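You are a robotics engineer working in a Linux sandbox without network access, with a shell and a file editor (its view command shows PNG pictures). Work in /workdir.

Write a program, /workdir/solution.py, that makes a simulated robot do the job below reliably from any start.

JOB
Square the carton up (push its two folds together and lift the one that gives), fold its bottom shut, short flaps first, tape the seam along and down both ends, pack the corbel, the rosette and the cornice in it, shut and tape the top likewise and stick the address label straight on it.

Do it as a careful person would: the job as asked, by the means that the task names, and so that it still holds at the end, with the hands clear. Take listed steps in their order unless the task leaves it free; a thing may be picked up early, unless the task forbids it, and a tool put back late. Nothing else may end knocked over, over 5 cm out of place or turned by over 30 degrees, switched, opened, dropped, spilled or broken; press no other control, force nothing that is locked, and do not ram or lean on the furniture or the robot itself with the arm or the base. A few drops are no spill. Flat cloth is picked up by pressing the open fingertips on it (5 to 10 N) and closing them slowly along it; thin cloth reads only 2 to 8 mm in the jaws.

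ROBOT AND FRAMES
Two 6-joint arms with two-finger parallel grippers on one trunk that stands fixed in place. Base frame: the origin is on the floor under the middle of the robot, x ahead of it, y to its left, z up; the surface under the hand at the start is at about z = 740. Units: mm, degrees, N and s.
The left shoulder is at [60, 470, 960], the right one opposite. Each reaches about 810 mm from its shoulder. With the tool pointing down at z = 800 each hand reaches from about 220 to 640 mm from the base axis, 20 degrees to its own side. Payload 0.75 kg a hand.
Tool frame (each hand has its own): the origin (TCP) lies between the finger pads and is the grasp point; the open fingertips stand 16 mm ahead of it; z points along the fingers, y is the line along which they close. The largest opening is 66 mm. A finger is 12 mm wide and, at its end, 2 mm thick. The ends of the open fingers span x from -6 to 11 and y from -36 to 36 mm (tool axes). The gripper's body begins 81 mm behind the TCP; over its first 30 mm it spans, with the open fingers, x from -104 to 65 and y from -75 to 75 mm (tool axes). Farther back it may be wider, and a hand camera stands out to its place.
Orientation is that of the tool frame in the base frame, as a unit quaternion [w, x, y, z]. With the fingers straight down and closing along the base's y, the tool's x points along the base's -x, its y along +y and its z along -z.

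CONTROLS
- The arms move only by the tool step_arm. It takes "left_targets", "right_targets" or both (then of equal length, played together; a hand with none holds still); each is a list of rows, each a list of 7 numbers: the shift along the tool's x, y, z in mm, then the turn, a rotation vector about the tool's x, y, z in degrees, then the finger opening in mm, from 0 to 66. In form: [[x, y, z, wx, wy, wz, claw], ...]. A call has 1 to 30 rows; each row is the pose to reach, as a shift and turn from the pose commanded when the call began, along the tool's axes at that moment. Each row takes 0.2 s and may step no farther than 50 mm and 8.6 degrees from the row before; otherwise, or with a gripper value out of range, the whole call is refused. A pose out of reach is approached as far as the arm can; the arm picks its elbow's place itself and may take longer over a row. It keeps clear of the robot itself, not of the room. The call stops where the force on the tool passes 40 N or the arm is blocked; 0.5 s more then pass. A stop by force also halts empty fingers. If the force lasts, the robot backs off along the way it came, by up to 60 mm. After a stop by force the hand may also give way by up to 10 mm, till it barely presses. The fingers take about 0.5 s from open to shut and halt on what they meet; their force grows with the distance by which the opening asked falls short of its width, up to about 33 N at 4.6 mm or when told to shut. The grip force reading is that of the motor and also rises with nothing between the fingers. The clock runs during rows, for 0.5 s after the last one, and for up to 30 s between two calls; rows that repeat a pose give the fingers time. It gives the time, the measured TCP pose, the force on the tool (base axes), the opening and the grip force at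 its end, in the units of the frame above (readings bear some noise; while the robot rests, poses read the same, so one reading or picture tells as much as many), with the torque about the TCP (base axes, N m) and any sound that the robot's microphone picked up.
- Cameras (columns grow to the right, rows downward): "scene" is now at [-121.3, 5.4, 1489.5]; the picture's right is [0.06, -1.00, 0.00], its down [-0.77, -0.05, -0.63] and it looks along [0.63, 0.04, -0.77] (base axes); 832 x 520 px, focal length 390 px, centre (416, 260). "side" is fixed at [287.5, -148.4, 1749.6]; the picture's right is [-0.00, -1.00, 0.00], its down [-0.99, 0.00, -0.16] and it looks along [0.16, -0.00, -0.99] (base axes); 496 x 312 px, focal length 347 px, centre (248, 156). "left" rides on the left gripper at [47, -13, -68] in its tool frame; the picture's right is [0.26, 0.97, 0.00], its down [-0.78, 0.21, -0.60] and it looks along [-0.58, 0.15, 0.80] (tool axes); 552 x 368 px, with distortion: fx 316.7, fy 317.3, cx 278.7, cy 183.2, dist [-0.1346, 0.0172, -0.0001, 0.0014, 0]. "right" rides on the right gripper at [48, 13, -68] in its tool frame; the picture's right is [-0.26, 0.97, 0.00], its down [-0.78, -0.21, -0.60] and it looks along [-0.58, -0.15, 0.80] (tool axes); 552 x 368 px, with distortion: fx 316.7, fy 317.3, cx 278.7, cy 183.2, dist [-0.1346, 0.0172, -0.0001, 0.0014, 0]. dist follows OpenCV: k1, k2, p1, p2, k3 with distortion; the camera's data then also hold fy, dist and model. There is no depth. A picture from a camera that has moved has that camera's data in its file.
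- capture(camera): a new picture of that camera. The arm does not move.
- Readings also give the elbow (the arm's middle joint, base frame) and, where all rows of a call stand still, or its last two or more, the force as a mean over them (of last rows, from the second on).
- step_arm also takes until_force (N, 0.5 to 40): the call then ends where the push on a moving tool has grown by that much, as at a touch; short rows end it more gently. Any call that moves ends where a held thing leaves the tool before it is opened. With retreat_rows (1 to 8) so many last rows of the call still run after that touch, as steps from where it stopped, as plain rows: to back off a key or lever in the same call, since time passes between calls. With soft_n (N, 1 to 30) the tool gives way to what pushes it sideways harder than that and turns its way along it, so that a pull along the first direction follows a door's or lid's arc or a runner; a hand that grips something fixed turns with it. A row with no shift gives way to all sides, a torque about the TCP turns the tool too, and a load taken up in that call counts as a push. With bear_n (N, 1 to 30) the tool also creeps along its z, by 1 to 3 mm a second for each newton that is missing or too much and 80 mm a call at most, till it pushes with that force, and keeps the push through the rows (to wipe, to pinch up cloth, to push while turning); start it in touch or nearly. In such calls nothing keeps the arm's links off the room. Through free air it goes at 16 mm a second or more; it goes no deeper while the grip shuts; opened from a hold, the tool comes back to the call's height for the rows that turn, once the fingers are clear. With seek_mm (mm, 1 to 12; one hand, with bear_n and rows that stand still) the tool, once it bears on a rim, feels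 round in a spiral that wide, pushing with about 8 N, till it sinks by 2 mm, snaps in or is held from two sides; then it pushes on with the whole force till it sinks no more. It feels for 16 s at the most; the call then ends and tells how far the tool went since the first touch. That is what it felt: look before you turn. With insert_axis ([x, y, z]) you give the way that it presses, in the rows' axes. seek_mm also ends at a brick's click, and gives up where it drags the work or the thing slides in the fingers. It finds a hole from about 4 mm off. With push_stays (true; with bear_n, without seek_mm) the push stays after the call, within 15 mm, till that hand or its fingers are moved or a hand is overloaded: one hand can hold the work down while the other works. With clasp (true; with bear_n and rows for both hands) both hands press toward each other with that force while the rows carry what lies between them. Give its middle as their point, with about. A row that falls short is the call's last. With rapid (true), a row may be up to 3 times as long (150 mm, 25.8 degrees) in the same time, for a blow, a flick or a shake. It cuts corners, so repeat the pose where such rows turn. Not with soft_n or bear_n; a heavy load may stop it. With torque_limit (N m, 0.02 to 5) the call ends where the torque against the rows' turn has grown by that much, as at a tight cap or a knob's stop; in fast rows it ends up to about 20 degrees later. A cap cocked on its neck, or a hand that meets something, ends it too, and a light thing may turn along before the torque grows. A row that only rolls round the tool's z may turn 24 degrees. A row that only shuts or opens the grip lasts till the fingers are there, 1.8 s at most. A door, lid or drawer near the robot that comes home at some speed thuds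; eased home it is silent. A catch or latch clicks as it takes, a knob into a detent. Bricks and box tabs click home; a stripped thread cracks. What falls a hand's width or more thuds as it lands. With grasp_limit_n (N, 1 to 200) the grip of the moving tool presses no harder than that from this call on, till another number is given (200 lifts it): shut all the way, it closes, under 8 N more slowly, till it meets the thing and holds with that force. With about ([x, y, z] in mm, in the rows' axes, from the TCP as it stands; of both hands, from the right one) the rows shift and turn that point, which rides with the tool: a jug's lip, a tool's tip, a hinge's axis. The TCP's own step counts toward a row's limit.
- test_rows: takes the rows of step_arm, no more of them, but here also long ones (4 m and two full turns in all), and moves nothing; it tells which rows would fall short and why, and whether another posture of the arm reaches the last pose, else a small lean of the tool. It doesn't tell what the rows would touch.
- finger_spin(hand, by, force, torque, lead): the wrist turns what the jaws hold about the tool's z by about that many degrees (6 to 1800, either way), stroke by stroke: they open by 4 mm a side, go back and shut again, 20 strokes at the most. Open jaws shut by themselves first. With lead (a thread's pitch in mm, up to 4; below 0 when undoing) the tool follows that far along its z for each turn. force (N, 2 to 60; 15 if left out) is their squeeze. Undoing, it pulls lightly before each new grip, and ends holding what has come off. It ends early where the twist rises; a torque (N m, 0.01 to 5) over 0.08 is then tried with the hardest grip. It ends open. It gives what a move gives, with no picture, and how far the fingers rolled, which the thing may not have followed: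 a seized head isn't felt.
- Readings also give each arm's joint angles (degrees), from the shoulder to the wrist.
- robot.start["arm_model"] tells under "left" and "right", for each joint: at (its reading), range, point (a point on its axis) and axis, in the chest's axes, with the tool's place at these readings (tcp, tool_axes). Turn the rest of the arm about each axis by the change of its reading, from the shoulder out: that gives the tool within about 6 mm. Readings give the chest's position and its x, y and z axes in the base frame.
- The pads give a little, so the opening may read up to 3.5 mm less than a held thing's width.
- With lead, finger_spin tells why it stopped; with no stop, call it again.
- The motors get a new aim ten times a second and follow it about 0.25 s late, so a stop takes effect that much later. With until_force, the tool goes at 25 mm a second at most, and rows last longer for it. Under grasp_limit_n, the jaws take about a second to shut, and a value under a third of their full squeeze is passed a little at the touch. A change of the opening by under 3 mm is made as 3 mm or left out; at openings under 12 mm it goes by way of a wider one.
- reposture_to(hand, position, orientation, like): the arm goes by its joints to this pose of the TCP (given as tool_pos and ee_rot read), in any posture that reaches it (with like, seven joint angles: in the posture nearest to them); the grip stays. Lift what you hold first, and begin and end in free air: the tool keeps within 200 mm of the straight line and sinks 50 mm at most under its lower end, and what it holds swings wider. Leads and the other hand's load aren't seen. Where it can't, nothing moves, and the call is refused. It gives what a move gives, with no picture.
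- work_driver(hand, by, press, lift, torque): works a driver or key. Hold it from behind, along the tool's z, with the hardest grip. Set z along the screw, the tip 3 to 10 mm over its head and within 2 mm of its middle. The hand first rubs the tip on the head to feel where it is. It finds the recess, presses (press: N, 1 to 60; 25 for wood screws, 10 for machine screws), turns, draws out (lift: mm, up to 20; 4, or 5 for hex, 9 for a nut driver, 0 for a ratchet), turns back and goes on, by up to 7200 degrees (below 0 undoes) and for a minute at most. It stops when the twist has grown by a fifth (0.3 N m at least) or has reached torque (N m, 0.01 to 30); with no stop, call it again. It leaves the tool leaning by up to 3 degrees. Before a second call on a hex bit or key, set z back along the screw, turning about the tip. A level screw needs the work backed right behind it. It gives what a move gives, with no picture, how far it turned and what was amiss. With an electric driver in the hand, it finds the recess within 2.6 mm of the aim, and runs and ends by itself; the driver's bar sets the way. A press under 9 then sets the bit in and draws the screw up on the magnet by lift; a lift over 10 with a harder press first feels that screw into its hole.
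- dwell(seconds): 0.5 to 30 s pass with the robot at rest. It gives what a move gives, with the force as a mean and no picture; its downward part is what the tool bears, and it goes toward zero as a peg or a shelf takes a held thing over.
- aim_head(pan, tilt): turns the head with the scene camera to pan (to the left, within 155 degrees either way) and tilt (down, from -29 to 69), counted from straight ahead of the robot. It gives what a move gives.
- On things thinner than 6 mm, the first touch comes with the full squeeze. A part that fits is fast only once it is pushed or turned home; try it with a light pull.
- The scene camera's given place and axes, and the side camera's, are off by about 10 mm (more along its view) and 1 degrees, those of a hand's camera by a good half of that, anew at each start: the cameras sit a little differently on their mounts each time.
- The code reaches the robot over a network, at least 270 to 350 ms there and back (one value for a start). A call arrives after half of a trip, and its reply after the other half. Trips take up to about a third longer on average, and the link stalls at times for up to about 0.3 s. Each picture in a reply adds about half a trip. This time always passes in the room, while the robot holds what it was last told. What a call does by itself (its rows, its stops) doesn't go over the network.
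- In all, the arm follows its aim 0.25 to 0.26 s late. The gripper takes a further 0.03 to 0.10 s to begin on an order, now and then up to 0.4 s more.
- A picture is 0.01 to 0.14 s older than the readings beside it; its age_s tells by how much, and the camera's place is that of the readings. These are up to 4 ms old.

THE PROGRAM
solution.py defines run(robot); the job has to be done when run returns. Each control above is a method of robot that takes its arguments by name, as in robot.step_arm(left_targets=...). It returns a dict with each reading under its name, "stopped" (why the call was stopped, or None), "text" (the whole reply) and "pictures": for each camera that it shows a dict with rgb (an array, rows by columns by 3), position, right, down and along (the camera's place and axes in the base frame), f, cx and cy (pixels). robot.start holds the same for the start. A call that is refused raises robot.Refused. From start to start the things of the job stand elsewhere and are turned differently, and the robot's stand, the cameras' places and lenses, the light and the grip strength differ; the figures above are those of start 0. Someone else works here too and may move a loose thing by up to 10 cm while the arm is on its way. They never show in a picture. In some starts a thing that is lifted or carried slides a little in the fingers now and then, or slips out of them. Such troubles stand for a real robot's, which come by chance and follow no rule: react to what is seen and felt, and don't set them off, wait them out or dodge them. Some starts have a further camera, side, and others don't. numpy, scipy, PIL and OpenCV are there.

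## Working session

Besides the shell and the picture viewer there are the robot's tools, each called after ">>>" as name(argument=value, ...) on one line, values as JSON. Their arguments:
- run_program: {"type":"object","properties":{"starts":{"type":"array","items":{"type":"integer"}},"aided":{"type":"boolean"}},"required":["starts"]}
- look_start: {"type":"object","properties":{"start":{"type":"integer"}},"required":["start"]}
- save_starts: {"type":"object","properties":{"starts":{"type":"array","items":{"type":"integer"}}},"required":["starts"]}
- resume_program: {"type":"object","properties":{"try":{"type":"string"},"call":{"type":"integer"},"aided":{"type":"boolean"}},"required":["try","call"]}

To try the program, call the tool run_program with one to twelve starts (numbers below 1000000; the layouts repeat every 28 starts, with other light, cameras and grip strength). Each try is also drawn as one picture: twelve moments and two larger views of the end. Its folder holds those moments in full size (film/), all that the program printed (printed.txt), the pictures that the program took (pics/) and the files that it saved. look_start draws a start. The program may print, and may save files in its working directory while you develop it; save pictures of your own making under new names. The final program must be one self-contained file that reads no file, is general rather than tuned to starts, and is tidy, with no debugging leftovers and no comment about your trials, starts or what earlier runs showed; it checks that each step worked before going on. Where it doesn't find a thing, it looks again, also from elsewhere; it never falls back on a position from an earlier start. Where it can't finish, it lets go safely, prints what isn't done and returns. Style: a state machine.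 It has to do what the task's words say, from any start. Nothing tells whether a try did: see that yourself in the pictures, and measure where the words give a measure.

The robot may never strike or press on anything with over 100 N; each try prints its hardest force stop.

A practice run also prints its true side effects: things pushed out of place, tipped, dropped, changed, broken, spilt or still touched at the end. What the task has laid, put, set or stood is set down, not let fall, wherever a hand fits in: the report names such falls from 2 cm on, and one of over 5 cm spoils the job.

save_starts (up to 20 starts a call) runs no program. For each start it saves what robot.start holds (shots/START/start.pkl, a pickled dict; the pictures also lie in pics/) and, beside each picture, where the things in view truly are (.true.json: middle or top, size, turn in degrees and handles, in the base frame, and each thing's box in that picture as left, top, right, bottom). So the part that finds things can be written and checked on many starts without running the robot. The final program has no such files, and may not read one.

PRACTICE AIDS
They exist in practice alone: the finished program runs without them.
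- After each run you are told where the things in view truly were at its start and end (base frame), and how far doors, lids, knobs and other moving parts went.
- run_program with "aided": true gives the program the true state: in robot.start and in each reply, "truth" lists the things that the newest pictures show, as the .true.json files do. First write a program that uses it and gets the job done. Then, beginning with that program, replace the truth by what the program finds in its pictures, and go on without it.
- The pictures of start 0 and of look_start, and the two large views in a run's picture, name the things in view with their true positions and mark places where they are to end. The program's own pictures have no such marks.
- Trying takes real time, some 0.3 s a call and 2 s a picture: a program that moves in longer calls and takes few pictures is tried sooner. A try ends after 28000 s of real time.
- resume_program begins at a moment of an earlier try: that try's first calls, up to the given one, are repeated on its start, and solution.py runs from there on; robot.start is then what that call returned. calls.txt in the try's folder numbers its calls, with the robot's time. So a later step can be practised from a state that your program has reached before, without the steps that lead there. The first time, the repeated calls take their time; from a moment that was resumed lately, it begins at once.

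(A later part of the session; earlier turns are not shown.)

```bash
cd /workdir; for r in 033 039 041 043 046; do echo "=== $r"; cat tmp/run$r.py; done; for r in 045 048; do d=$(ls -d runs/${r}_* | head -1); echo "=== $d"; sed -n '/^def run/,$p' $d/solution.py; done
```

```text
=== 033
def run(robot):
    rig,x=resume(robot,'025','down'); L,R=rig.left,rig.right
    rig.go(rig.by_joints('left',tip([300,200,1060],aim(-60,20)),1),grips={'left':66})
    h=-65; K=pose(vec(378,-85,740),turn(EZ,h)); Z=172
    def kp(s,n,z,hd,lean,roll,y=0): return tip(apply(K,vec(s,n,Z+z)),aim(h+hd,lean,roll),y)
    def kv(*a): return K[:3,:3]@vec(*a)
    def arc(b,r,off):
        c,s=cs(b); return r*s-off*c, r*c+off*s
    def hold(a,up): c,s=cs(a); return kp(76.5*c,76.5*s,-10+up,a,0,-90)
    rig.go(right=[shifted(R.want,vec(0,0,12)),hold(90,12)],speed=60); rig.move(right=hold(90,-1),speed=30)
    N=[-25]
    def lv(d,z): return kp(-105+d,N[0],z,0,15,90)
    def near(b,r,off):
        d,z=arc(b,r,off); return lv(d-34,z-13)
    def crease(sq):
        rig.go(near(0,50,28)); show(rig,'over',('left','scene'))
        for bs in ((15,30,45),(60,75,90)):
            c,s=cs(bs[-1]); L.push=kv(c,0,-s)*2.5; R.push=kv(-sq,0,0)
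            rig.move([near(b,46,3) for b in bs],R.want,speed=60); show(rig,f'near{bs[-1]}')
        L.push=vec(0,0,-2); R.push=vec(0,0,0)
        rig.move(lv(9,-35),R.want,speed=50); rig.fingers('left',16); show(rig,'creased'); say(L.opening)
        L.push=vec(0,0,0); rig.fingers('left',66); rig.move([lv(9,-35),lv(9,15),lv(-50,60),lv(-75,70)],speed=100); show(rig,'short')
    rig.go(rig.by_joints('left',near(0,70,45)))
    crease(2)
    rig.go(right=[hold(90,12)]+[hold(a,12) for a in np.linspace(90,-90,25)[1:]],speed=120); rig.move(right=hold(-90,-1),speed=30); show(rig,'turned')
    N[0]=15; crease(1)
    mark(rig,'short',K=K,h=h)
    def ll(n,z,s=-60): return kp(s,n,z,0,32,0)
    def first(b,r,off):
        d,z=arc(b,r,off); return ll(75-d,z)
    rig.go(rig.by_joints('left',ll(115,70,-150)),grips={'left':0})
    rig.go(first(0,55,35)); show(rig,'first0')
    for bs in ((0,15,30),(45,60),(75,90)):
        c,s=cs(bs[1]); L.push=kv(0,-c,-s)*2.8
        rig.move([first(b,48,3+5*cs(b)[0]) for b in bs],speed=60); show(rig,f'first{bs[-1]}')
    L.push=vec(0,0,-10); rig.move(L.want,hold=2); show(rig,'press',('left','scene'))
    mark(rig,'first',K=K,h=h)
    R.push=vec(0,0,0); rig.fingers('right',50)
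    def rv(n,z,s=60): return kp(s,n,z,-90,0,-90)
    def second(b,r,off):
        d,z=arc(b,r,off); return rv(-75+d+25,z)
    rig.move(right=[rv(-76,50,40),second(0,52,12)],speed=80)
    for bs in ((15,30),(45,60),(75,90)):
        c,s=cs(bs[1]); R.push=kv(0,c,-s)*2.8
        rig.move(right=[second(b,50,3) for b in bs],speed=60); show(rig,f'second{bs[1]}')
    R.push=vec(0,0,-8); rig.move(right=R.want,hold=2)
    L.push=vec(0,0,0); rig.move(ll(15,18),speed=60); rig.go(ll(0,15),grips={'left':56}); L.push=vec(0,0,-10); rig.move(ll(0,3),speed=30,hold=1)
    R.push=vec(0,0,0)
    rig.go(right=shifted(R.want,kv(30,0,60))); rig.go(right=rig.by_joints('right',tip([400,-400,1000],aim(10,0))))
    show(rig,'shut',('left','scene'))
    mark(rig,'shut')
=== 039
def run(robot):
    rig,x=resume(robot,'033','short'); L,R=rig.left,rig.right
    h=-41; K=pose(vec(378,-125,740),turn(EZ,h)); Z=172; dry=hasattr(robot,'told')
    def kp(s,n,z,hd,lean,roll,y=0): return tip(apply(K,vec(s,n,Z+z)),aim(h+hd,lean,roll),y)
    def kv(*a): return K[:3,:3]@vec(*a)
    def arc(b,r,off):
        c,s=cs(b); return r*s-off*c, r*c+off*s
    def hold(a,up): c,s=cs(a); return kp(76.5*c,76.5*s,-10+up,a,0,-90)
    def ll(n,z,s=-60): return kp(s,n,z,0,32,0)
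    rig.go(rig.by_joints('left',ll(115,90,-170)),grips={'left':0})
    rig.go(right=[shifted(R.want,vec(0,0,12)),hold(-90,12)],speed=60); rig.move(right=hold(-90,-1),speed=30); show(rig,'placed')
    if not dry: K,h=stood2(rig); say(K[:3,3],h)
    def first(b,r,off):
        d,z=arc(b,r,off); return ll(75-d,z)
    rig.go(first(0,55,35))
    for bs in ((0,15,30),(45,60),(75,90)):
        c,s=cs(bs[1]); L.push=kv(0,-c,-s)*4
        rig.move([first(b,48,3+5*cs(b)[0]) for b in bs],speed=60)
    L.push=vec(0,0,-10); rig.move(L.want,hold=2); show(rig,'press')
    R.push=vec(0,0,0); rig.fingers('right',50)
    def rv(n,z,s=60): return kp(s,n,z,-90,0,-90)
    def second(b,r,off):
        d,z=arc(b,r,off); return rv(-75+d+25,z)
    rig.move(right=[rv(-76,50,40),second(0,52,12)],speed=80)
    for bs in ((15,30),(45,60),(75,90)):
        c,s=cs(bs[1]); R.push=kv(0,c,-s)*2.8
        rig.move(right=[second(b,50,3) for b in bs],speed=60)
    R.push=vec(0,0,-8); rig.move(right=R.want,hold=2)
    L.push=vec(0,0,0); rig.move(ll(15,18),speed=60); rig.go(ll(0,15),grips={'left':56}); L.push=vec(0,0,-10); rig.move(ll(0,3),speed=30,hold=1)
    R.push=vec(0,0,0)
    rig.go(right=shifted(R.want,kv(30,0,60))); rig.go(right=rig.by_joints('right',tip([400,-400,1000],aim(10,0))))
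    show(rig,'shut')
    if not dry: K,h=stood2(rig); say(K[:3,3],h)
    mark(rig,'shut',K=K,h=h)
    t=rig.robot.truth['red tape gun']; Gw=pose(t['centre'],turn(EZ,t['yaw']))@pose(vec(140.5,-49.5,0))
    T=Gw@pose(vec(-192,32,-5),aim(180,0,0))
    G=[pose(vec(-197,33,-11),turn(EY,-48)@aim(180,0,0))]
    def gun(take=False):
        if dry: return
        Gw,e=gun_true(rig,R.at@inv(G[0])); g=inv(Gw)@R.at; k=inv(K)@Gw
        say('   roller',k[:3,3],'psi',round(math.degrees(math.atan2(k[0,0],-k[2,0]))),'axis',k[:3,2].round(2).tolist(),'G',g[:3,3],'slip',rotvec(G[0][:3,:3].T@g[:3,:3]),'op',R.opening,'M',(K[:3,:3].T@R.moment).round(2).tolist())
        if take: G[0]=g
    rig.go(right=rig.by_joints('right',shifted(T,vec(0,0,110))),grips={'right':56}); show(rig,'above',('right',))
    rig.go(right=T,speed=80); rig.fingers('right',0); R.load=3.0
    rig.go(right=shifted(T,vec(0,0,200)),speed=80); show(rig,'high',('right','scene',)); gun(True)
    Z=175
    def gp(s,z,psi,n=0):
        c,sn=cs(psi); a=vec(sn,0,-c); b=vec(c,0,sn)
        return K@pose(vec(s,n,z),np.c_[a,b,np.cross(a,b)])@G[0]
    rig.go(right=rig.by_joints('right',gp(150,Z+30,-30),1)); show(rig,'ready',('right','left','scene')); gun(True)
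    mark(rig,'ready',K=K,h=h,G=G[0],T=T)
    R.point=inv(G[0])[:3,3]
    rig.go(right=gp(140,Z-35,-32))
    R.push=kv(-5,0,0); rig.move(right=gp(121,Z-35,-32),speed=30,hold=2); show(rig,'touch',('scene',)); gun()
    rig.move(right=gp(121,Z+22,-32),speed=40)
    R.push=kv(0,0,0); rig.move(right=gp(103,Z+20,-28),speed=60)
    R.push=kv(0,0,-6); rig.move(right=gp(103,Z+13,-25),speed=60,hold=1); show(rig,'land',('scene',)); gun()
    rig.move(right=gp(15,Z+13,-15),speed=50); show(rig,'top',('left','scene')); gun()
    L.push=vec(0,0,0); rig.move(ll(0,25),speed=60); show(rig,'free',('left','scene'))
    def side(z): return kp(-55,52,z,-50,55,0)
    rig.go([ll(50,25),side(18)],grips={'left':0}); L.push=vec(0,0,-12); rig.move(side(0),speed=30,hold=1); show(rig,'side',('left','scene'))
    mark(rig,'side',K=K,h=h,G=G[0],T=T)
    rig.move(right=gp(-90,Z+13,35),speed=50); show(rig,'top',('left','scene')); gun()
    rig.move(right=gp(-135,Z+13,44),speed=40); show(rig,'off',('scene',)); gun()
    R.push=kv(0,0,0); rig.move(right=gp(-130,Z-10,49),speed=60)
    R.push=kv(5,0,0); rig.move(right=gp(-121,Z-10,49),speed=60,hold=1); show(rig,'wall',('scene',)); gun()
    rig.move(right=gp(-121,Z-60,49),speed=40); show(rig,'down',('scene',)); gun()
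    R.push=kv(0,0,0); rig.move(right=gp(-135,Z-60,45),speed=60); rig.move(right=gp(-150,Z+10,20),speed=60); show(rig,'up',('scene',)); gun()
    rig.move(right=gp(-140,Z+80,0),speed=60); show(rig,'cut',('scene',)); gun()
    mark(rig,'taped',K=K,h=h,G=G[0],T=T)
=== 041
def run(robot):
    rig,x=resume(robot,'039','side'); L,R=rig.left,rig.right
    dry=type(robot).__name__=='Fake'; K,h=stood2(rig); G=[x['G']]; Z=175; say(K[:3,3],h)
    def kv(*a): return K[:3,:3]@vec(*a)
    def gun(take=False):
        if dry: return
        Gw,e=gun_true(rig,R.at@inv(G[0])); g=inv(Gw)@R.at; k=inv(K)@Gw
        say('   roller',k[:3,3],'read',(inv(K)@R.at@inv(G[0]))[:3,3],'psi',round(math.degrees(math.atan2(k[0,0],-k[2,0]))),'axis',k[:3,2].round(2).tolist(),'slip',rotvec(G[0][:3,:3].T@g[:3,:3]),'op',R.opening,'M',(K[:3,:3].T@R.moment).round(2).tolist())
    def gp(s,z,psi,n=0):
        c,sn=cs(psi); a=vec(sn,0,-c); b=vec(c,0,sn)
        return K@pose(vec(s,n,z),np.c_[a,b,np.cross(a,b)])@G[0]
    L.push=vec(0,0,-15); rig.move(L.want,hold=1)
    rig.move(right=gp(-90,Z+13,35,5),speed=50); show(rig,'top',('scene',)); gun()
    R.push=kv(0,0,-3); rig.move(right=gp(-125,Z+13,48,5),speed=40); show(rig,'off',('scene',)); gun()
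    R.push=kv(0,0,0); rig.move(right=gp(-130,Z-5,56),speed=60); show(rig,'by',('scene',)); gun()
    R.push=kv(10,0,0); rig.move(right=gp(-121,Z-5,56),speed=60,hold=1); show(rig,'wall',('scene',)); gun()
    for z in (25,45,62):
        rig.move(right=gp(-121,Z-z,56),speed=30); show(rig,'down',('scene',)); gun()
    R.push=kv(0,0,0); rig.move(right=gp(-135,Z-60,45),speed=60); rig.move(right=gp(-170,Z+10,20),speed=60); show(rig,'up',('scene',)); gun()
    rig.move(right=gp(-140,Z+110,0),speed=60); show(rig,'cut',('scene',)); gun()
    rig.go(right=gp(100,Z+110,-20)); show(rig,'away',('scene',)); gun()
    mark(rig,'taped',K=K,h=h,G=G[0],T=x['T'])
=== 043
def run(robot):
    rig,x=resume(robot,'041','taped'); L,R=rig.left,rig.right
    dry=type(robot).__name__=='Fake'; K,h=stood2(rig); G=x['G']; T=x['T']; Z=175; say(K[:3,3],h)
    def kv(*a): return K[:3,:3]@vec(*a)
    L.push=vec(0,0,0); rig.move(shifted(L.want,vec(0,0,100)),speed=100)
    R.point=np.zeros(3)
    Gw=T@inv(pose(vec(-192,32,-5),aim(180,0,0))); a=Gw[:3,0]
    def arc(d):
        c,s=cs(d); v=vec(-210,33,18); p=vec(13,0,-29)+vec(v[0]*c+v[2]*s,v[1],-v[0]*s+v[2]*c)
        return Gw@pose(p,aim(180,0,0))
    rig.go(right=rig.by_joints('right',shifted(arc(48),vec(0,0,50))))
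    rig.move(right=[arc(d) for d in (48,40,30,22,15)],speed=70)
    R.load=0; rig.move(right=[arc(7),arc(0.5)],speed=50); rig.fingers('right',56); rig.go(right=shifted(R.want,vec(0,0,120)),grips={'right':56}); show(rig,'back'); say(rig.robot.truth['red tape gun'])
    def hands(c,h,lean,roll=0,half=108):
        F=pose(c,turn(EZ,h)); half+=5*cs(lean)[0]
        return tip(apply(F,vec(-half,0,0)),aim(h,lean,roll)), tip(apply(F,vec(half,0,0)),aim(h+180,lean,-roll))
    c=K[:3,3]+vec(0,0,115)
    A,B=hands(c+vec(0,0,150),h,35,0,135)
    rig.go(rig.by_joints('left',A),rig.by_joints('right',B),grips={'left':30,'right':30})
    rig.go(*hands(c,h,35,0,128)); show(rig,'by',('scene','left','right'))
    mark(rig,'by',K=K,h=h)
    def carry(path,F=7,speed=80):
        P=[hands(*p) for p in path]; d=turn(EZ,path[-1][1])[:,0]
        L.push,R.push=F*d,-F*d
        return rig.move([p[0] for p in P],[p[1] for p in P],speed=speed)
    carry([(c,h,35)],speed=30); show(rig,'clasp')
    top=vec(390,-110,950)
    carry([(c+vec(0,0,40),h,35)]); show(rig,'lift')
    c1=c+vec(0,0,40)
    for u in (0.5,1): carry([(c1+(top-c1)*w,h+(-90-h)*w,35) for w in np.linspace(u-0.4,u,5)]); show(rig,'yaw')
    carry([(top,-90,l) for l in (45,55,65,75,90)]); show(rig,'level')
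    for u in (90,180): carry([(top,-90,90,-r) for r in np.linspace(u-80,u,9)],speed=130); show(rig,'roll')
    carry([(top,-90,l,-180) for l in (80,70,55)]); show(rig,'tilt')
    low=vec(390,-110,802)
    carry([(low,-90,55,-180)]); show(rig,'down')
    L.push=R.push=vec(0,0,0); rig.move(*hands(low,-90,55,-180,135),speed=60); show(rig,'free')
    rig.go(*hands(low+vec(0,0,130),-90,55,-180,150)); show(rig,'up')
    mark(rig,'upright')
=== 046
def run(robot):
    rig,x=resume(robot,'045','level'); L,R=rig.left,rig.right
    dry=type(robot).__name__=='Fake'; K,h=stood2(rig)
    def hands(c,h,lean,roll=0,half=108,ll=None):
        F=pose(c,turn(EZ,h)); half+=5*cs(lean)[0]
        return tip(apply(F,vec(-half,0,0)),aim(h,ll or lean,roll)), tip(apply(F,vec(half,0,0)),aim(h+180,lean,-roll))
    def carry(path,F=8,speed=80,**k):
        P=[hands(*p) for p in path]; d=turn(EZ,path[-1][1])[:,0]
        L.push,R.push=F*d,-F*d
        return rig.move([p[0] for p in P],[p[1] for p in P],speed=speed,**k)
    c=K[:3,3]+vec(0,0,115)
    rig.go(*zip(*[hands(c+vec(0,0,15),h,80,r,135) for r in (0,-45,-90,-135,-180)]))
    rig.go(*hands(c,h,80,-180,125)); show(rig,'by',('scene','left','right'))
    carry([(c,h,80,-180)],speed=30); show(rig,'clasp')
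    top=vec(400,-120,925)
    carry([(c+vec(0,0,30),h,80,-180)]); show(rig,'lift')
    carry([(top,-90,90,-180)]); show(rig,'top')
    for u in (-120,-60,0): carry([(top,-90,90,r) for r in np.linspace(u-50,u,6)],speed=130); show(rig,'roll')
    carry([(top,-90,l,0) for l in (80,70)]); show(rig,'tilt')
    low=vec(400,-120,799)
    carry([(low+vec(0,0,15),-90,70,0)]); show(rig,'low')
    carry([(low,-90,70,0)],speed=30); show(rig,'down')
    L.push=R.push=vec(0,0,0); rig.move(*hands(low+vec(0,0,5),-90,70,0,130),speed=60); show(rig,'free')
    rig.go(*hands(low+vec(0,0,150),-90,60,0,160)); show(rig,'up')
    mark(rig,'upright')
=== runs/045_start15
def run(robot):
    rig,x=resume(robot,'043','by'); L,R=rig.left,rig.right
    dry=type(robot).__name__=='Fake'; K,h=stood2(rig)
    def hands(c,h,lean,roll=0,half=108,ll=None):
        F=pose(c,turn(EZ,h)); half+=5*cs(lean)[0]
        return tip(apply(F,vec(-half,0,0)),aim(h,ll or lean,roll)), tip(apply(F,vec(half,0,0)),aim(h+180,lean,-roll))
    def carry(path,F=7,speed=80,**k):
        P=[hands(*p) for p in path]; d=turn(EZ,path[-1][1])[:,0]
        L.push,R.push=F*d,-F*d
        return rig.move([p[0] for p in P],[p[1] for p in P],speed=speed,**k)
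    c=K[:3,3]+vec(0,0,110)
    rig.go(*hands(c,h,35,0,125),grips={'left':66,'right':66})
    carry([(c,h,35)],10,speed=30); show(rig,'clasp')
    carry([(c+vec(0,0,45),h,35)],10,speed=180)
    for i in range(3): show(rig,f'up {rig.clock}')
    L.push=R.push=vec(0,0,0); rig.move(*hands(c+vec(0,0,20),h,35,0,125)); rig.go(*hands(c,h,35,0,125))
    carry([(c,h,35)],5,speed=30)
    end=vec(390,-160,850)
    for u in (0.33,0.67,1): carry([(c+(end-c)*w,h+(-90-h)*w,35) for w in np.linspace(u-0.25,u,4)],5,speed=60); show(rig,'yaw')
    L.push=R.push=vec(0,0,0); rig.move(*hands(end,-90,35,0,125)); show(rig,'free')
    c,h=end,-90
    if not dry: K,h=stood2(rig); c=K[:3,3]+vec(0,0,110); say(c,h)
    rig.go(*zip(*[hands(c,h,l,0,128) for l in (50,65,80,90)])); show(rig,'level',('scene','left','right')); mark(rig,'level')
    for lean,F in ((90,8),(70,8)):
        carry([(c,h,lean)],F,speed=30); show(rig,'clasp')
        carry([(c+vec(0,0,30),h,lean)],F,speed=150)
        for i in range(3): show(rig,f'up {rig.clock}')
        carry([(c,h,lean)],F,speed=50)
        L.push=R.push=vec(0,0,0); rig.move(*hands(c,h,lean,0,125)); rig.go(*hands(c,h,70,0,125))
=== runs/048_start15
def run(robot):
    import itertools
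    rig,x=resume(robot,'046','upright'); L,R=rig.left,rig.right
    dry=type(robot).__name__=='Fake'
    def item(nm):
        t=rig.robot.truth[nm]; return placed(*t['centre'][:2],t['foot_top_z'][0],t['yaw'])
    def tell(nm): t=rig.robot.truth[nm]; say('   ',nm,t['centre'],t['yaw'],t['tilt'],t['foot_top_z'])
    def over(h,T,z=980,**k):
        a=rig.arms[h]; up=lambda T: raised(T,max(0,z-tip_of(T)[2]))
        if tip_of(a.want)[2]<z-1: rig.move(**{h:up(a.want)})
        p=around(a,up(T)) if a.q_want[4]>0 else None
        rig.move(**{h:p or rig.by_joints(h,up(T),1)},**k)
    def grasp(nm):
        F=Frame(item(nm))
        opts=sorted(itertools.product(('left','right'),range(0,360,90 if nm=='rosette' else 180),(0,-8,8,-15,15),(5,12,20,28,36),(0,-7,7),(0,-15)),key=lambda o:abs(o[2])/2+o[3]/8+abs(o[4])-o[5]/8)
        for h,d,m,l,tl,a in opts:
            T=F.tip(a*cs(d)[0],a*cs(d)[1],8,d+m,l,0,tl)
            if at_ease(h,T) and at_ease(h,raised(T,70)): return h,T,l,a
    def park(nm,y):
        h,T,l,a=grasp(nm); arm=rig.arms[h]; hi=shifted(T,-60*T[:3,2]+vec(0,0,40))
        over(h,shifted(hi,-60*vec(*cs(bearing(h,T[:3,3])),0)),grips={h:66}); rig.go(**{h:hi}); show(rig,'hover '+nm,(h,))
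        rig.go(**{h:T},speed=80); show(rig,'at',(h,)); rig.fingers(h,0); say('op',arm.opening); arm.load=1.0
        rig.move(**{h:[raised(T,25),hi,shifted(hi,-60*vec(*cs(bearing(h,T[:3,3])),0))]},speed=100); show(rig,'up',(h,)); tell(nm)
        P=Frame(placed(50,y,DECK,-90*SIDE[h])).tip(a,0,10,0,l)
        over(h,P); rig.go(**{h:raised(P,15)}); show(rig,'above',('scene',)); tell(nm); rig.move(**{h:P},speed=40); show(rig,'down',('scene',));tell(nm); arm.load=0
        rig.fingers(h,66); rig.move(**{h:raised(P,100)}); 
        over(h,tip([250,400*SIDE[h],1000],aim(-30*SIDE[h],10))); show(rig,'parked'); tell(nm)
    rig.go(left=rig.by_joints('left',tip([330,300,1020],aim(-30,10)),1))
    rig.go(right=rig.by_joints('right',tip([300,-400,1020],aim(30,10)),1))
    rig.robot.aim_head(pan=-5,tilt=58)
    park('cornice',0)
    park('rosette',130)
    F=Frame(item('corbel')); p=F.point(22,0,34); b=bearing('right',p); d=vec(*cs(b),0); A=aim(b,40)
    over('right',tip(p-90*d,A),grips={'right':0}); rig.go(right=tip(p+vec(0,0,30),A)); show(rig,'hover',('right','scene'))
    R.push=vec(0,0,-5); rig.move(right=tip(p,A),speed=40,hold=1); show(rig,'press',('right','scene')); tell('corbel')
    e=unit(d+vec(0,0.7,0))
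    rig.move(right=tip(p-90*e,aim(b,22)),speed=50); show(rig,'dragged',('right','scene')); tell('corbel')
    R.push=vec(0,0,0); rig.move(right=raised(R.want,60)); show(rig,'off'); tell('corbel')
    if not dry: park('corbel',-130)
    mark(rig,'parked')
```

View /workdir/start0/pics/000_scene.png

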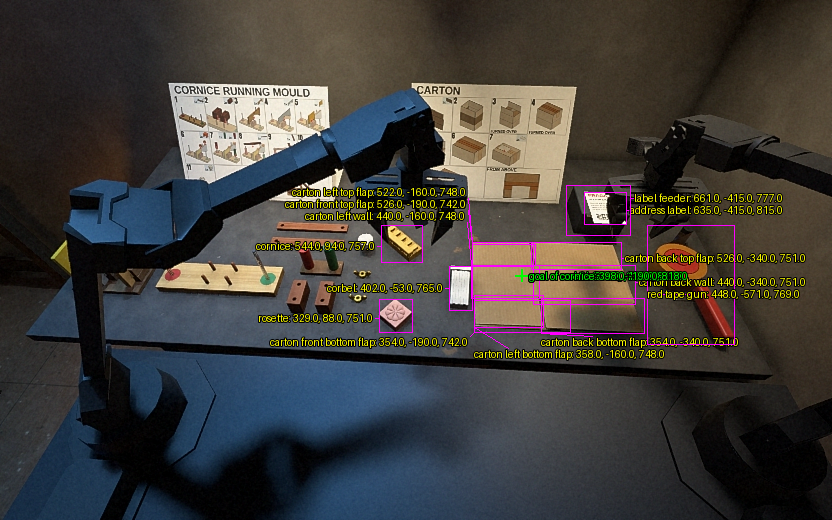

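```bash
cd /workdir; for r in 033 039 041 043 045 046 048; do d=$(ls -d runs/${r}_* | head -1); echo "=== $d"; cut -c1-190 $d/log.txt; done
```

```text
=== runs/033_start15
#127 over: c[300, -94, 864] y-66.0 t89 L=82 B=98 R=82 b[39 -0 -4 0 ] t[0 -0 0? 0 ]  | l e[-2  0 -1] F[ 2 -4 -3] r e[0 1 4] F[ 9 10  1]
#129 near45: c[298, -103, 864] y-65.0 t90 L=86 B=94 R=86 b[57 -0 -2 0 ] t[0 -0 0? 0 ]  | l e[ 0 -1 -3] F[-8 13 -1] r e[-6  4  3] F[14 15  2]
#131 near90: c[299, -106, 864] y-65.0 t90 L=87 B=93 R=87 b[89 -0 -2 0 ] t[0 -0? 1 0 ]  | l e[-1  2 -3] F[ 2 -2  8] r e[-6  5  3] F[12 13  1]
   STOP 133 ['stopped in row 2 (left hand): the held thing left the tool; the commanded pose is now the measured one']
#134 creased: c[311, -125, 864] y-64.0 t90 L=91 B=89 R=91 b[163 -0 -1 0 ] t[0 -0? 0 0 ]  | l e[0 0 0] F[-2  4  0] r e[0 0 0] F[-3 -3 -1]
14.8
#137 short: c[305, -112, 864] y-65.0 t90 L=87 B=93 R=87 b[130 -0 -1 0 ] t[0 -0 0? 0 ]  | l e[ 0 -3 -4] F[  5 -11   0] r e[0 0 0] F[-2 -2  0]
#142 turned: c[452, -55, 865] y114.0 t90 L=87 B=93 R=87 b[129 -0 -1 0 ] t[0 -0 0? -0 ]  | l e[ 0 -1 -4] F[ 3 -5 -1] r e[0 5 4] F[0 1 7]
#147 over: c[451, -53, 865] y114.0 t90 L=87 B=93 R=87 b[128 -0 -1 0 ] t[0 -0 0? -0 ]  | l e[ 1 -1  1] F[  7 -10  -1] r e[-1  6  3] F[-1  1  6]
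#149 near45: c[455, -60, 864] y112.0 t90 L=87 B=93 R=87 b[128 44 -1 0 ] t[0 -0 0? 0 ]  | l e[ 2 -1 -1] F[-8 14  0] r e[2 4 2] F[1 1 8]
#151 near90: c[455, -60, 864] y112.0 t90 L=87 B=93 R=87 b[117 81 -1 -3 ] t[0? -0 1 0 ]  | l e[2 0 3] F[-2  6 13] r e[2 3 2] F[ 2 -1  6]
   STOP 153 ['stopped in row 2 (left hand): the held thing left the tool; the commanded pose is now the measured one']
#154 creased: c[459, -64, 864] y112.0 t90 L=87 B=93 R=87 b[92 160 -1 -2 ] t[0? -0 1 0 ]  | l e[0 0 0] F[ 2 -2  1] r e[0 0 0] F[1 2 1]
16.6
#157 short: c[458, -64, 864] y112.0 t90 L=87 B=93 R=87 b[92 97 -1 -2 ] t[0 -0 1? 0 ]  | l e[ 2 -4  1] F[  7 -10   1] r e[0 0 0] F[1 0 1]
MARK short call 158
#163 first0: c[458, -64, 864] y112.0 t90 L=87 B=93 R=87 b[92 97 -1 -2 ] t[0 -0 1? 0 ]  | l e[ 0 -1  0] F[ 2 -2  3] r e[0 0 0] F[2 1 0]
#165 first30: c[457, -63, 865] y113.0 t90 L=87 B=93 R=87 b[92 97 28 -1 ] t[0 -0 1? 1 ]  | l e[12  8 -2] F[14 -6  3] r e[-2 -1  0] F[-3 -5  2]
#167 first60: c[456, -63, 864] y113.0 t90 L=87 B=93 R=87 b[92 97 46 -1 ] t[0 -0 1? 2 ]  | l e[21 13  3] F[11 -4  8] r e[-2 -1  0] F[-3 -4  1]
#169 first90: c[456, -62, 864] y113.0 t90 L=87 B=93 R=87 b[92 96 88 -1 ] t[0? -0 0 2 ]  | l e[20 11  2] F[ 5  1 10] r e[-2 -1  0] F[-2 -3  1]
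#172 press: c[456, -62, 864] y113.0 t90 L=87 B=93 R=87 b[92 96 90 -1 ] t[0? -0 0 2 ]  | l e[18 10  0] F[ 4  2 25] r e[-2 -1  0] F[-3 -4  0]
MARK first call 173
#177 second30: c[458, -62, 864] y113.0 t90 L=87 B=93 R=87 b[92 96 90 25 ] t[0 -0 2 4? ]  | l e[20 11  0] F[ 0  6 20] r e[-1  3 -1] F[-13 -11   1]
#179 second60: c[458, -62, 864] y113.0 t90 L=87 B=93 R=87 b[92 96 90 58 ] t[0 -0 2 4? ]  | l e[20 11  0] F[ 1  7 21] r e[-1  3 -2] F[-8 -8  5]
#181 second90: c[457, -62, 864] y113.0 t90 L=87 B=93 R=87 b[92 96 90 89 ] t[0 -0 1 4? ]  | l e[19 10  0] F[ 0  7 22] r e[-1  3 -2] F[-2 -3  9]
#193 shut: c[459, -62, 864] y113.0 t90 L=87 B=93 R=87 b[92 96 90 90 ] t[0? -0 2 -0 ]  | l e[ 0  3 -1] F[-4  7 26] r e[ 0 -2  0] F[ 0 -2  2]
MARK shut call 194
=== runs/039_start15
#164 placed: c[435, -71, 864] y138.0 t90 L=87 B=93 R=87 b[92 97 -1 -1 ] t[0 -0 1? -0 ]  | l e[-2  1  0] F[ 4 -7 -1] r e[0 1 4] F[1 0 6]
#173 press: c[433, -70, 864] y138.0 t90 L=88 B=92 R=88 b[91 90 90 -1 ] t[0? -0 0 0 ]  | l e[16  8  0] F[ 4  0 28] r e[ 0 -1  3] F[ 0 -2  8]
#192 shut: c[431, -74, 864] y138.0 t90 L=88 B=92 R=88 b[97 93 91 90 ] t[0? -0 -3 4 ]  | l e[-4  2  0] F[-6  9 29] r e[0 0 0] F[10  2  2]
MARK shut call 193
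#198 above: c[431, -74, 864] y138.0 t90 L=88? B=92 R=88 b[97 92 91 90 ] t[0? -0 -3 4 ]  | l e[-4  1  0] F[-5  7 29] r e[0 0 0] F[-6  1 -1]
#206 high: c[431, -75, 864] y138.0 t90 L=88? B=92 R=88 b[97 92 90 90 ] t[0? -0 -3 4 ]  | l e[-4  1  0] F[-5  7 27] r e[ 1 -1  1] F[  3  -2 -10]
#214 ready: c[431, -75, 864] y138.0 t90 L=88? B=92 R=88 b[97 92 90 90 ] t[0? -0 -3 4 ]  | l e[-4  0  0] F[-5  6 28] r e[ 1  0 -2] F[18  2  1]
MARK ready call 215
    218 heard: rip
#219 touch: c[431, -75, 864] y138.0 t90 L=88? B=92 R=88 b[97 92 90 90 ] t[0? -0 -3 4 ]  | l e[-4  0  0] F[-5  6 28] r e[-1 -4 -2] F[20 -4 -4]
    220 heard: rip, rip
#223 land: c[431, -75, 864] y138.0 t90 L=88? B=92 R=88 b[97 92 90 90 ] t[0? -0 -3 4 ]  | l e[-3  0  0] F[-3  5 27] r e[ 2 -8 -7] F[13  0  6]
    224 heard: rip, rip
#226 top: c[431, -76, 864] y138.0 t90 L=88? B=92 R=88 b[97 92 90 90 ] t[0? -0 -3 4 ]  | l e[-3  0  0] F[-3  5 27] r e[ 0 -6 -5] F[9 3 6]
#229 free: c[433, -74, 864] y138.0 t90 L=88 B=92 R=88 b[96 92 90 90 ] t[0? -0 -1? 2 ]  | l e[ 0  0 -4] F[ 0 -1 -6] r e[-1 -6 -5] F[9 3 5]
#236 side: c[433, -74, 864] y138.0 t90 L=88? B=92 R=88 b[94 91 90 90 ] t[0? -0 -1 2 ]  | l e[-2 -1  5] F[-4  6 32] r e[-1 -6 -5] F[6 2 3]
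MARK side call 237
    238 heard: rip, rip, rip, rip
#240 top: c[433, -74, 864] y138.0 t90 L=88? B=92 R=88 b[94 91 90 90 ] t[0? -0 -1 2 ]  | l e[-2 -2  5] F[-2  4 32] r e[ -6  -1 -10] F[  0 -10  -2]
#242 off: c[433, -74, 864] y138.0 t90 L=88? B=92 R=88 b[94 91 90 90 ] t[0? -0 -1 2 ]  | l e[-2 -2  5] F[-3  3 32] r e[-11   0 -20] F[  2 -14  -7]
#245 wall: c[433, -74, 864] y138.0 t90 L=88? B=92 R=88 b[94 91 90 90 ] t[0? -0 -1 2 ]  | l e[-2 -2  5] F[-3  3 31] r e[11 -6 -1] F[-2 19 -4]
#247 down: c[433, -74, 864] y138.0 t90 L=88? B=92 R=88 b[94 91 90 90 ] t[0? -0 -1 2 ]  | l e[-2 -2  5] F[-2  3 31] r e[10 -9  1] F[-2  3 -1]
#250 up: c[433, -74, 864] y138.0 t90 L=88? B=92 R=88 b[94 91 90 90 ] t[0? -0 -1 2 ]  | l e[-2 -3  5] F[-2  2 32] r e[-6 -1 -1] F[ 0  4 -8]
#252 cut: c[433, -74, 864] y138.0 t90 L=88? B=92 R=88 b[94 91 90 90 ] t[0? -0 -1 2 ]  | l e[-2 -3  5] F[-1  2 32] r e[-3 -3  0] F[ 1  3 -8]
MARK taped call 253
=== runs/041_start15
[ 379.5 -129.5  740. ] -42.0
    239 heard: rip, rip, rip, rip
#240 top: c[433, -74, 864] y138.0 t90 L=88? B=92 R=88 b[94 91 90 90 ] t[0? -0 -1 2 ]  | l e[-2 -2  5] F[-6  6 36] r e[ -5  -1 -11] F[  0 -10   1]
   roller [-86.1  -4.6 185.7] read [-94.5  -3.6 177.2] psi 38 axis [-0.03, -1.0, 0.02] slip [-3.8 -0.8  0.6] op 22.6 M [0.03, -0.43, 0.2]
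#242 off: c[433, -74, 864] y138.0 t90 L=88? B=92 R=88 b[94 91 90 90 ] t[0? -0 -1 2 ]  | l e[-2 -2  5] F[-6  6 37] r e[ -7  -2 -10] F[  2 -14  -7]
   roller [-141.9   -5.1  175.3] read [-136.7   -3.3  172.9] psi 44 axis [-0.05, -1.0, 0.0] slip [-0.1 -1.2 -2.4] op 21.6 M [0.06, 0.51, 0.2]
#244 by: c[433, -74, 864] y138.0 t90 L=88? B=92 R=88 b[94 91 90 90 ] t[0? -0 -1 2 ]  | l e[-2 -3  5] F[-5  4 37] r e[-4 -1  1] F[  2 -14  -6]
   roller [-142.    -4.1  167.1] read [-136.9   -1.9  165.5] psi 52 axis [-0.03, -1.0, -0.02] slip [ 0.4 -1.  -1.8] op 21.6 M [0.01, 0.54, 0.24]
    245 heard: rip
#246 wall: c[433, -74, 864] y138.0 t90 L=88? B=92 R=88 b[94 91 90 90 ] t[0? -0 -1 2 ]  | l e[-2 -3  5] F[-4  4 36] r e[13 -9 -3] F[-5 21 -4]
   roller [-121.7   -2.7  157.4] read [-103.1   -2.5  170.2] psi 50 axis [-0.06, -1.0, -0.02] slip [ 5.1 -0.6 -5.5] op 22.9 M [-0.09, 1.07, -0.07]
    247 heard: rip
#248 down: c[433, -74, 864] y138.0 t90 L=88? B=92 R=88 b[94 91 90 90 ] t[0? -0 -1 2 ]  | l e[-2 -3  5] F[-5  5 36] r e[ 15 -10   2] F[-5  3 -1]
   roller [-122.    -2.9  140.4] read [-101.7   -2.5  155.1] psi 49 axis [-0.06, -1.0, -0.02] slip [ 5.7 -0.6 -5.8] op 22.9 M [-0.14, 0.96, -0.32]
    249 heard: rip
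#250 down: c[433, -74, 864] y138.0 t90 L=88? B=92 R=88 b[94 91 90 90 ] t[0? -0 -1 2 ]  | l e[-2 -3  5] F[-3  3 36] r e[ 15 -11   2] F[-4  4  0]
   roller [-122.4   -2.3  118.8] read [-101.2   -3.   133.8] psi 48 axis [-0.08, -1.0, -0.03] slip [ 5.  -0.7 -6.7] op 22.9 M [-0.1, 1.1, -0.31]
#252 down: c[433, -74, 864] y138.0 t90 L=88? B=92 R=88 b[94 91 90 90 ] t[0? -0 -1 2 ]  | l e[-2 -3  5] F[-3  5 37] r e[ 15 -11   1] F[-5  4  0]
   roller [-122.    -2.2  102.4] read [-100.8   -2.5  116.6] psi 49 axis [-0.06, -1.0, -0.02] slip [ 5.6 -0.4 -5.6] op 22.9 M [-0.12, 0.97, -0.27]
    254 heard: snap
#255 up: c[433, -74, 864] y138.0 t90 L=88? B=92 R=88 b[94 91 90 90 ] t[0? -0 -1 2 ]  | l e[-2 -3  5] F[-3  3 37] r e[-5  0  0] F[-1  4 -8]
   roller [-189.2    1.   185.4] read [-177.1   -2.8  184. ] psi 15 axis [0.03, -1.0, -0.02] slip [ 3.8  1.4 -1.5] op 22.1 M [-0.02, 0.01, -0.15]
#257 cut: c[433, -74, 864] y138.0 t90 L=88? B=92 R=88 b[94 91 90 90 ] t[0? -0 -1 2 ]  | l e[-2 -3  5] F[-1  3 37] r e[-5 -2  2] F[ 2  3 -8]
   roller [-150.4   -4.1  288.3] read [-144.6   -4.6  286.8] psi -3 axis [0.04, -1.0, -0.02] slip [3.4 0.9 0.2] op 21.6 M [0.21, 0.08, 0.02]
#261 away: c[433, -74, 864] y138.0 t90 L=88? B=92 R=88 b[94 91 90 90 ] t[0? -0 -1 2 ]  | l e[-2 -3  5] F[-2  2 37] r e[-1  1  0] F[12  2  4]
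   roller [ 93.3   5.7 283.9] read [ 98.4  -0.5 285. ] psi -22 axis [-0.05, -1.0, -0.0] slip [-0.6  1.3 -3. ] op 21.6 M [-0.11, -0.07, 0.07]
MARK taped call 262
=== runs/043_start15
[ 379.5 -129.5  740. ] -42.0
#273 back: c[433, -74, 864] y138.0 t90 L=88? B=92 R=88 b[94 91 90 90 ] t[0? -0 -1 2 ]  | l e[ 1 -2  7] F[ 2 -2 -2] r e[ 0  1 -1] F[ 4  0 -2]
{'name': 'red tape gun', 'centre': [452.0, -517.0, 769.0], 'size': [307.0, 125.0, 58.0], 'yaw': 1.0, 'tilt': 0, 'foot_top_z': [740.0, 798.0], 'handles': [[359.0, -536.0, 769.0]], 'n': 273}
#286 by: c[433, -74, 864] y138.0 t90 L=88 B=92 R=88 b[94 91 90 90 ] t[0 -0 -1? 2 ]  | l e[ 1 -1  1] F[ 0  2 -6] r e[0 0 1] F[ 2  1 -5]
MARK by call 287
#289 clasp: c[433, -71, 864] y140.0 t90 L=88 B=92 R=88 b[94 91 90 90 ] t[0 -0 -1? 1 ]  | l e[ 0 -4  4] F[-11  20   2] r e[0 0 1] F[20 -1 -2]
#291 lift: c[433, -71, 864] y140.0 t90 L=88 B=92 R=88 b[93 91 90 90 ] t[0 -0 -1? 1 ]  | l e[-1 -3 -1] F[-6  5 -8] r e[0 0 2] F[ 8 -5 -6]
#293 yaw: c[436, -61, 864] y129.0 t90 L=88 B=92 R=88 b[93 91 90 90 ] t[0 -0 -1? 1 ]  | l e[ 2 -8  7] F[ 0 -1 -6] r e[-13  23   4] F[11  3 -2]
#295 yaw: c[436, -61, 864] y129.0 t90 L=88 B=92 R=88 b[93 91 90 90 ] t[0 -0 -0 1? ]  | l e[-14 -16   7] F[-9  9 -1] r e[-7 14  6] F[9 2 0]
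#297 level: c[436, -61, 864] y129.0 t90 L=88 B=92 R=88 b[93 91 90 90 ] t[0 -0 -0 1? ]  | l e[-15 -11   3] F[ 0 -2  5] r e[-10  12   1] F[-2  0  3]
#299 roll: c[436, -61, 864] y130.0 t90 L=88 B=92 R=88 b[93 91 90 90 ] t[0 -0 -0 1? ]  | l e[-15 -11   0] F[-4  3  5] r e[-11  12   0] F[-2 -1  1]
#301 roll: c[432, -59, 864] y131.0 t90 L=88 B=92 R=88 b[93 91 90 90 ] t[0 -0 -0 1? ]  | l e[-15 -10  -1] F[ 3 -2  1] r e[-11  12   0] F[1 1 1]
#303 tilt: c[432, -59, 864] y131.0 t90 L=88 B=92 R=88 b[93 91 90 90 ] t[0 -0 -0 1? ]  | l e[-12 -13   6] F[ 1  0 -6] r e[-7 13  7] F[ 2 -1 -5]
   STOP 304 ['stopped in row 7 (right hand): the force on the tool passed its limit at 41 N (the readings are from after the stop); the commanded pose is now the measured one']
#305 down: c[432, -59, 864] y131.0 t90 L=88 B=92 R=88 b[93 91 90 90 ] t[0 -0 -0 1? ]  | l e[0 0 0] F[-1  0  1] r e[0 0 0] F[0 1 2]
   STOP 306 ['stopped in row 6 (right hand): the force on the tool passed its limit at 42 N (the readings are from after the stop); the commanded pose is now the measured one']
#307 free: c[433, -58, 864] y131.0 t90 L=88 B=92 R=88 b[93 91 90 90 ] t[0 -0 1 1? ]  | l e[0 0 0] F[-1  2  1] r e[0 0 0] F[2 0 1]
#312 up: c[433, -58, 864] y131.0 t90 L=88 B=92 R=88 b[92 91 90 90 ] t[0 -0 1 1? ]  | l e[0 0 1] F[ 1 -1 -6] r e[-1 -1 -1] F[ 8  1 -4]
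MARK upright call 313
=== runs/045_start15
#293 clasp: c[433, -72, 866] y140.0 t90 L=88 B=92 R=88 b[94 91 90 90 ] t[0 -0 -1? 1 ]  | l e[-1 -4  6] F[-14  22   0] r e[-2 -2 -1] F[24 -5 -3]
#295 up 490.5: c[432, -71, 866] y140.0 t87 L=88 B=92 R=88 b[94 91 90 90 ] t[0 -0 -1? 1 ]  | l e[-1 -3  2] F[-8  9 -8] r e[-1 -1  0] F[11 -6 -5]
#296 up 490.5: c[432, -72, 866] y140.0 t87 L=88 B=92 R=88 b[94 91 90 90 ] t[0 -0 -1? 1 ]  | l e[-1 -3  2] F[-8  9 -8] r e[-1 -1  0] F[11 -6 -5]
#297 up 490.5: c[432, -72, 866] y140.0 t88 L=88 B=92 R=88 b[94 91 90 90 ] t[0 -0 -1? 1 ]  | l e[-1 -3  2] F[-8  9 -8] r e[-1 -1  0] F[11 -6 -5]
#305 yaw: c[457, -97, 864] y124.0 t90 L=88 B=92 R=88 b[92 91 90 90 ] t[0 -0 -1? 1 ]  | l e[-2 -3 -1] F[ 0 -5 -4] r e[ 0 -3 -1] F[15 -4 -3]
#307 yaw: c[482, -126, 864] y108.0 t90 L=88 B=92 R=88 b[92 91 90 90 ] t[0 -0 -1? 1 ]  | l e[ 3 -1  2] F[-10  19   2] r e[-1 -3  0] F[12 -6 -3]
#309 yaw: c[494, -163, 864] y93.0 t90 L=88 B=92 R=88 b[92 90 90 90 ] t[0 -0 -1? 1 ]  | l e[ 3 -1  3] F[-10  17   1] r e[ 0 -2  1] F[ 9 -6 -4]
#311 free: c[494, -163, 864] y93.0 t90 L=88 B=92 R=88 b[92 90 90 90 ] t[0 -0 -1? 1 ]  | l e[-1 -2 -3] F[ 10 -11  -4] r e[-5  1 -1] F[ 8  2 -5]
[ 417. -163.  850.] -87.0
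#318 level: c[494, -163, 864] y93.0 t90 L=88 B=92 R=88 b[92 90 90 90 ] t[0 -0 -1? 1 ]  | l e[ 0  0 -2] F[-1  0 -7] r e[1 1 0] F[-4  1  5]
MARK level call 319
#321 clasp: c[500, -167, 864] y94.0 t90 L=88 B=92 R=88 b[92 90 90 90 ] t[0 -0 -1? -0 ]  | l e[-7 -4  5] F[-13  22   8] r e[ 4 -8 -2] F[  9 -13  -6]
#323 up 523.0: c[501, -166, 892] y94.0 t89 L=88 B=92 R=88 b[91 90 90 90 ] t[0 -0 -1? -0 ]  | l e[-6 -4 -2] F[ 5  3 -8] r e[ 5 -8  2] F[  9 -11  -8]
#324 up 523.0: c[501, -166, 892] y94.0 t89 L=88 B=92 R=88 b[91 90 90 90 ] t[0 -0 -1? -0 ]  | l e[-6 -4 -2] F[ 5  3 -8] r e[ 5 -8  2] F[  9 -11  -8]
#325 up 523.0: c[500, -166, 892] y94.0 t89 L=88 B=92 R=88 b[91 90 90 90 ] t[0 -0 -1? -0 ]  | l e[-6 -4 -2] F[ 5  3 -8] r e[ 5 -8  2] F[  9 -11  -8]
#331 clasp: c[504, -165, 864] y94.0 t90 L=88 B=92 R=88 b[91 90 90 90 ] t[0 -0 -1? -2 ]  | l e[-3 -5  8] F[-13  22   8] r e[ 5 -6  3] F[  9 -14  -5]
#333 up 532.9: c[501, -163, 887] y95.0 t89 L=88 B=92 R=88 b[91 90 90 90 ] t[0 -0 -1? -1 ]  | l e[-4 -3 -1] F[ 8 -1 -8] r e[ 3 -4  1] F[ 8 -9 -7]
#334 up 532.9: c[501, -163, 888] y95.0 t89 L=88 B=92 R=88 b[91 90 90 90 ] t[0 -0 -1? -1 ]  | l e[-4 -3 -1] F[ 8 -1 -8] r e[ 3 -4  1] F[ 8 -9 -7]
#335 up 532.9: c[501, -163, 888] y95.0 t89 L=88 B=92 R=88 b[91 90 90 90 ] t[0 -0 -1? -1 ]  | l e[-4 -3 -1] F[ 8 -1 -8] r e[ 3 -4  1] F[ 8 -9 -7]
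=== runs/046_start15
#331 by: c[494, -163, 864] y93.0 t90 L=88 B=92 R=88 b[92 90 90 90 ] t[0 -0 -1? 1 ]  | l e[-2  0 -1] F[ 0  0 -6] r e[-1  0  0] F[ 7  0 -8]
#333 clasp: c[501, -166, 864] y94.0 t90 L=88 B=92 R=88 b[92 90 90 90 ] t[0 -0 -1? -2 ]  | l e[-3 -3  7] F[-11  23   9] r e[ 6 -8  1] F[  8 -14  -7]
#335 lift: c[503, -166, 888] y94.0 t90 L=88 B=92 R=88 b[91 90 90 90 ] t[0 -0 -1? -2 ]  | l e[-1 -3 -6] F[  5   5 -10] r e[ 7 -8  3] F[  9 -12  -5]
#337 top: c[483, -126, 930] y92.0 t90 L=88 B=92 R=88 b[91 90 90 90 ] t[0 -0 -1? -2 ]  | l e[-5 -4 -1] F[ 8  3 -7] r e[ 6 -8  1] F[  8 -10  -7]
#339 roll: c[434, -124, 1002] y91.0 t150 L=88 B=92 R=88 b[90 90 90 90 ] t[0 -0 0 -2? ]  | l e[-6 -1 -1] F[ 7  3 -9] r e[ 4 -5  5] F[  5 -10  -4]
#341 roll: c[350, -120, 996] y89.0 t151 L=88 B=92 R=88 b[90 90 90 90 ] t[0 -0 0 -2? ]  | l e[ 2  3 -2] F[ 6  4 -7] r e[ 1 -1  6] F[  1 -10  -2]
#343 roll: c[313, -119, 919] y89.0 t91 L=88 B=92 R=88 b[90 90 90 90 ] t[0 -0 0? -1 ]  | l e[5 5 0] F[ 4  6 -5] r e[-4  1  5] F[ 3 -9 -5]
#345 tilt: c[315, -120, 918] y89.0 t90 L=88 B=92 R=88 b[90 90 90 90 ] t[0 -0 0? -1 ]  | l e[5 3 0] F[ 2  8 -7] r e[0 2 4] F[ 1 -7 -7]
#347 low: c[315, -118, 807] y89.0 t90 L=88 B=92 R=88 b[90 90 90 90 ] t[0 -0 0 -1 ]  | l e[6 4 4] F[-7 16  5] r e[-2  3  2] F[ -6 -11   4]
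#349 down: c[315, -118, 793] y89.0 t90 L=88 B=92 R=88 b[90 90 90 90 ] t[0 -0 0 -1 ]  | l e[7 4 6] F[-7 18  6] r e[-1  3  2] F[ -7 -10   6]
#351 free: c[313, -119, 790] y89.0 t90 L=88 B=92 R=88 b[90 90 90 90 ] t[0 -0 0 -1 ]  | l e[2 1 0] F[ 8 -7 -9] r e[1 2 2] F[ 6  1 -8]
#354 up: c[313, -119, 790] y89.0 t90 L=88 B=92 R=88 b[90 90 90? 90? ] t[0 -0 0 -1 ]  | l e[0 1 0] F[ 0  0 -7] r e[-1 -1  0] F[ 9  0 -4]
MARK upright call 355
=== runs/048_start15
#369 hover cornice: c[313, -119, 790] y89.0 t90 L=88 B=92 R=88? b[90 90? 90? 90 ] t[0 -0? 0? -1 ]  | l e[0 0 4] F[ 2 -1 -2] r e[ 0 -3  0] F[ 8  3 -4]
#372 at: c[313, -119, 790] y89.0 t90 L=88 B=92 R=88? b[90 90? 90? 90 ] t[0 -0? 0? -1 ]  | l e[-1  0  5] F[ 2  0 -1] r e[1 1 0] F[-14  -6   3]
op 43.4
#375 up: c[313, -119, 790] y89.0 t90 L=88 B=92 R=88? b[90 90? 90 90 ] t[0 -0? 0 -1 ]  | l e[-1 -1  5] F[ 2  0 -1] r e[-2  4 -3] F[12  5 -5]
    cornice [566.0, -249.0, 850.0] -154.0 1 [832.0, 867.0]
#383 above: c[313, -119, 790] y89.0 t90 L=88? B=92? R=88? b[90? 90? 90 90? ] t[0? -0 0 -1? ]  | l e[-1  0  6] F[ 1 -1 -1] r e[-1  0  1] F[-1 12 -4]
    cornice [47.0, 1.0, 872.0] -90.0 1 [854.0, 889.0]
#385 down: c[313, -119, 790] y89.0 t90 L=88? B=92? R=88? b[90? 90? 90 90? ] t[0? -0 0 -1? ]  | l e[-1  0  6] F[ 1 -1  1] r e[ 1 -2  0] F[-1  1  2]
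    cornice [48.0, 0.0, 856.0] -90.0 1 [838.0, 873.0]
#390 parked: c[313, -119, 790] y89.0 t90 L=88 B=92? R=88? b[90? 90? 90? 90? ] t[0 -0? 0 -1? ]  | l e[-1 -1  6] F[0 0 0] r e[4 0 1] F[5 1 0]
    cornice [48.0, 0.0, 850.0] -90.0 0 [833.0, 867.0]
#395 hover rosette: c[313, -119, 790] y89.0 t90 L=88? B=92 R=88 b[90? 90 90? 90? ] t[0 -0 0? -1 ]  | l e[-1  0 -1] F[ 18 -14  -2] r e[ 2 -1  0] F[4 2 2]
   STOP 399 ['stopped in row 2 (left hand): the force on the tool passed its limit at 40 N (the readings are from after the stop); the commanded pose is now the measured one']
#400 at: c[313, -119, 790] y89.0 t90 L=88? B=92 R=88 b[90? 90 90? 90 ] t[0? -0 0? -1 ]  | l e[0 0 0] F[ 13 -10   3] r e[0 0 0] F[ 0 -1  0]
op 0.0
#403 up: c[313, -119, 790] y89.0 t90 L=88? B=92? R=88 b[90? 90 90? 90? ] t[0? -0 0? -1 ]  | l e[ 2  0 -5] F[ 12 -10  -3] r e[0 0 0] F[-1  0  0]
    rosette [567.0, 107.0, 751.0] -12.0 0 [740.0, 762.0]
#409 above: c[313, -119, 790] y89.0 t90 L=88 B=92? R=88 b[90 90? 90? 90? ] t[0 -0 0 -1 ]  | l e[ 0 -1  1] F[-1 -3 -4] r e[0 0 0] F[ 0 -1  0]
    rosette [567.0, 107.0, 751.0] -12.0 0 [740.0, 762.0]
#411 down: c[313, -119, 790] y89.0 t90 L=88 B=92? R=88 b[90 90? 90? 90? ] t[0 -0 0 -1 ]  | l e[ 5 -2  1] F[ 0 -2  5] r e[0 0 0] F[ 0 -1 -1]
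    rosette [567.0, 107.0, 751.0] -12.0 0 [740.0, 762.0]
#416 parked: c[313, -119, 790] y89.0 t90 L=88 B=92? R=88? b[90? 90? 90? 90? ] t[0 -0? 0 -1? ]  | l e[1 4 7] F[ 7 -3  3] r e[0 0 0] F[ 0 -1 -1]
    rosette [567.0, 107.0, 751.0] -12.0 0 [740.0, 762.0]
#423 hover: c[313, -119, 790] y89.0 t90 L=88 B=92 R=88 b[90 90 90? 90 ] t[0 -0 0? -1 ]  | l e[0 5 6] F[ 2 -2  1] r e[ 0 -1 -1] F[16 11 -6]
#426 press: c[313, -119, 790] y89.0 t90 L=88 B=92 R=88 b[90 90 90 90 ] t[0? -0 0? -1 ]  | l e[-1  5  6] F[ 2 -1  1] r e[-2 -5 -5] F[-11  -9  16]
    corbel [636.0, -46.0, 765.0] -93.0 0 [740.0, 790.0]
#429 dragged: c[313, -119, 790] y89.0 t90 L=88 B=92 R=88 b[90 90 90 90 ] t[0 -0? 0? -1 ]  | l e[-1  5  6] F[ 2 -2  0] r e[-10  -6 -24] F[12  7 -7]
    corbel [634.0, -46.0, 765.0] -93.0 0 [740.0, 790.0]
#431 off: c[313, -119, 790] y89.0 t90 L=88 B=92 R=88 b[90 90 90? 90 ] t[0 -0 0? -1 ]  | l e[-1  5  6] F[1 0 0] r e[-1  0 -4] F[ 2  0 -6]
    corbel [634.0, -46.0, 765.0] -93.0 0 [740.0, 790.0]
```

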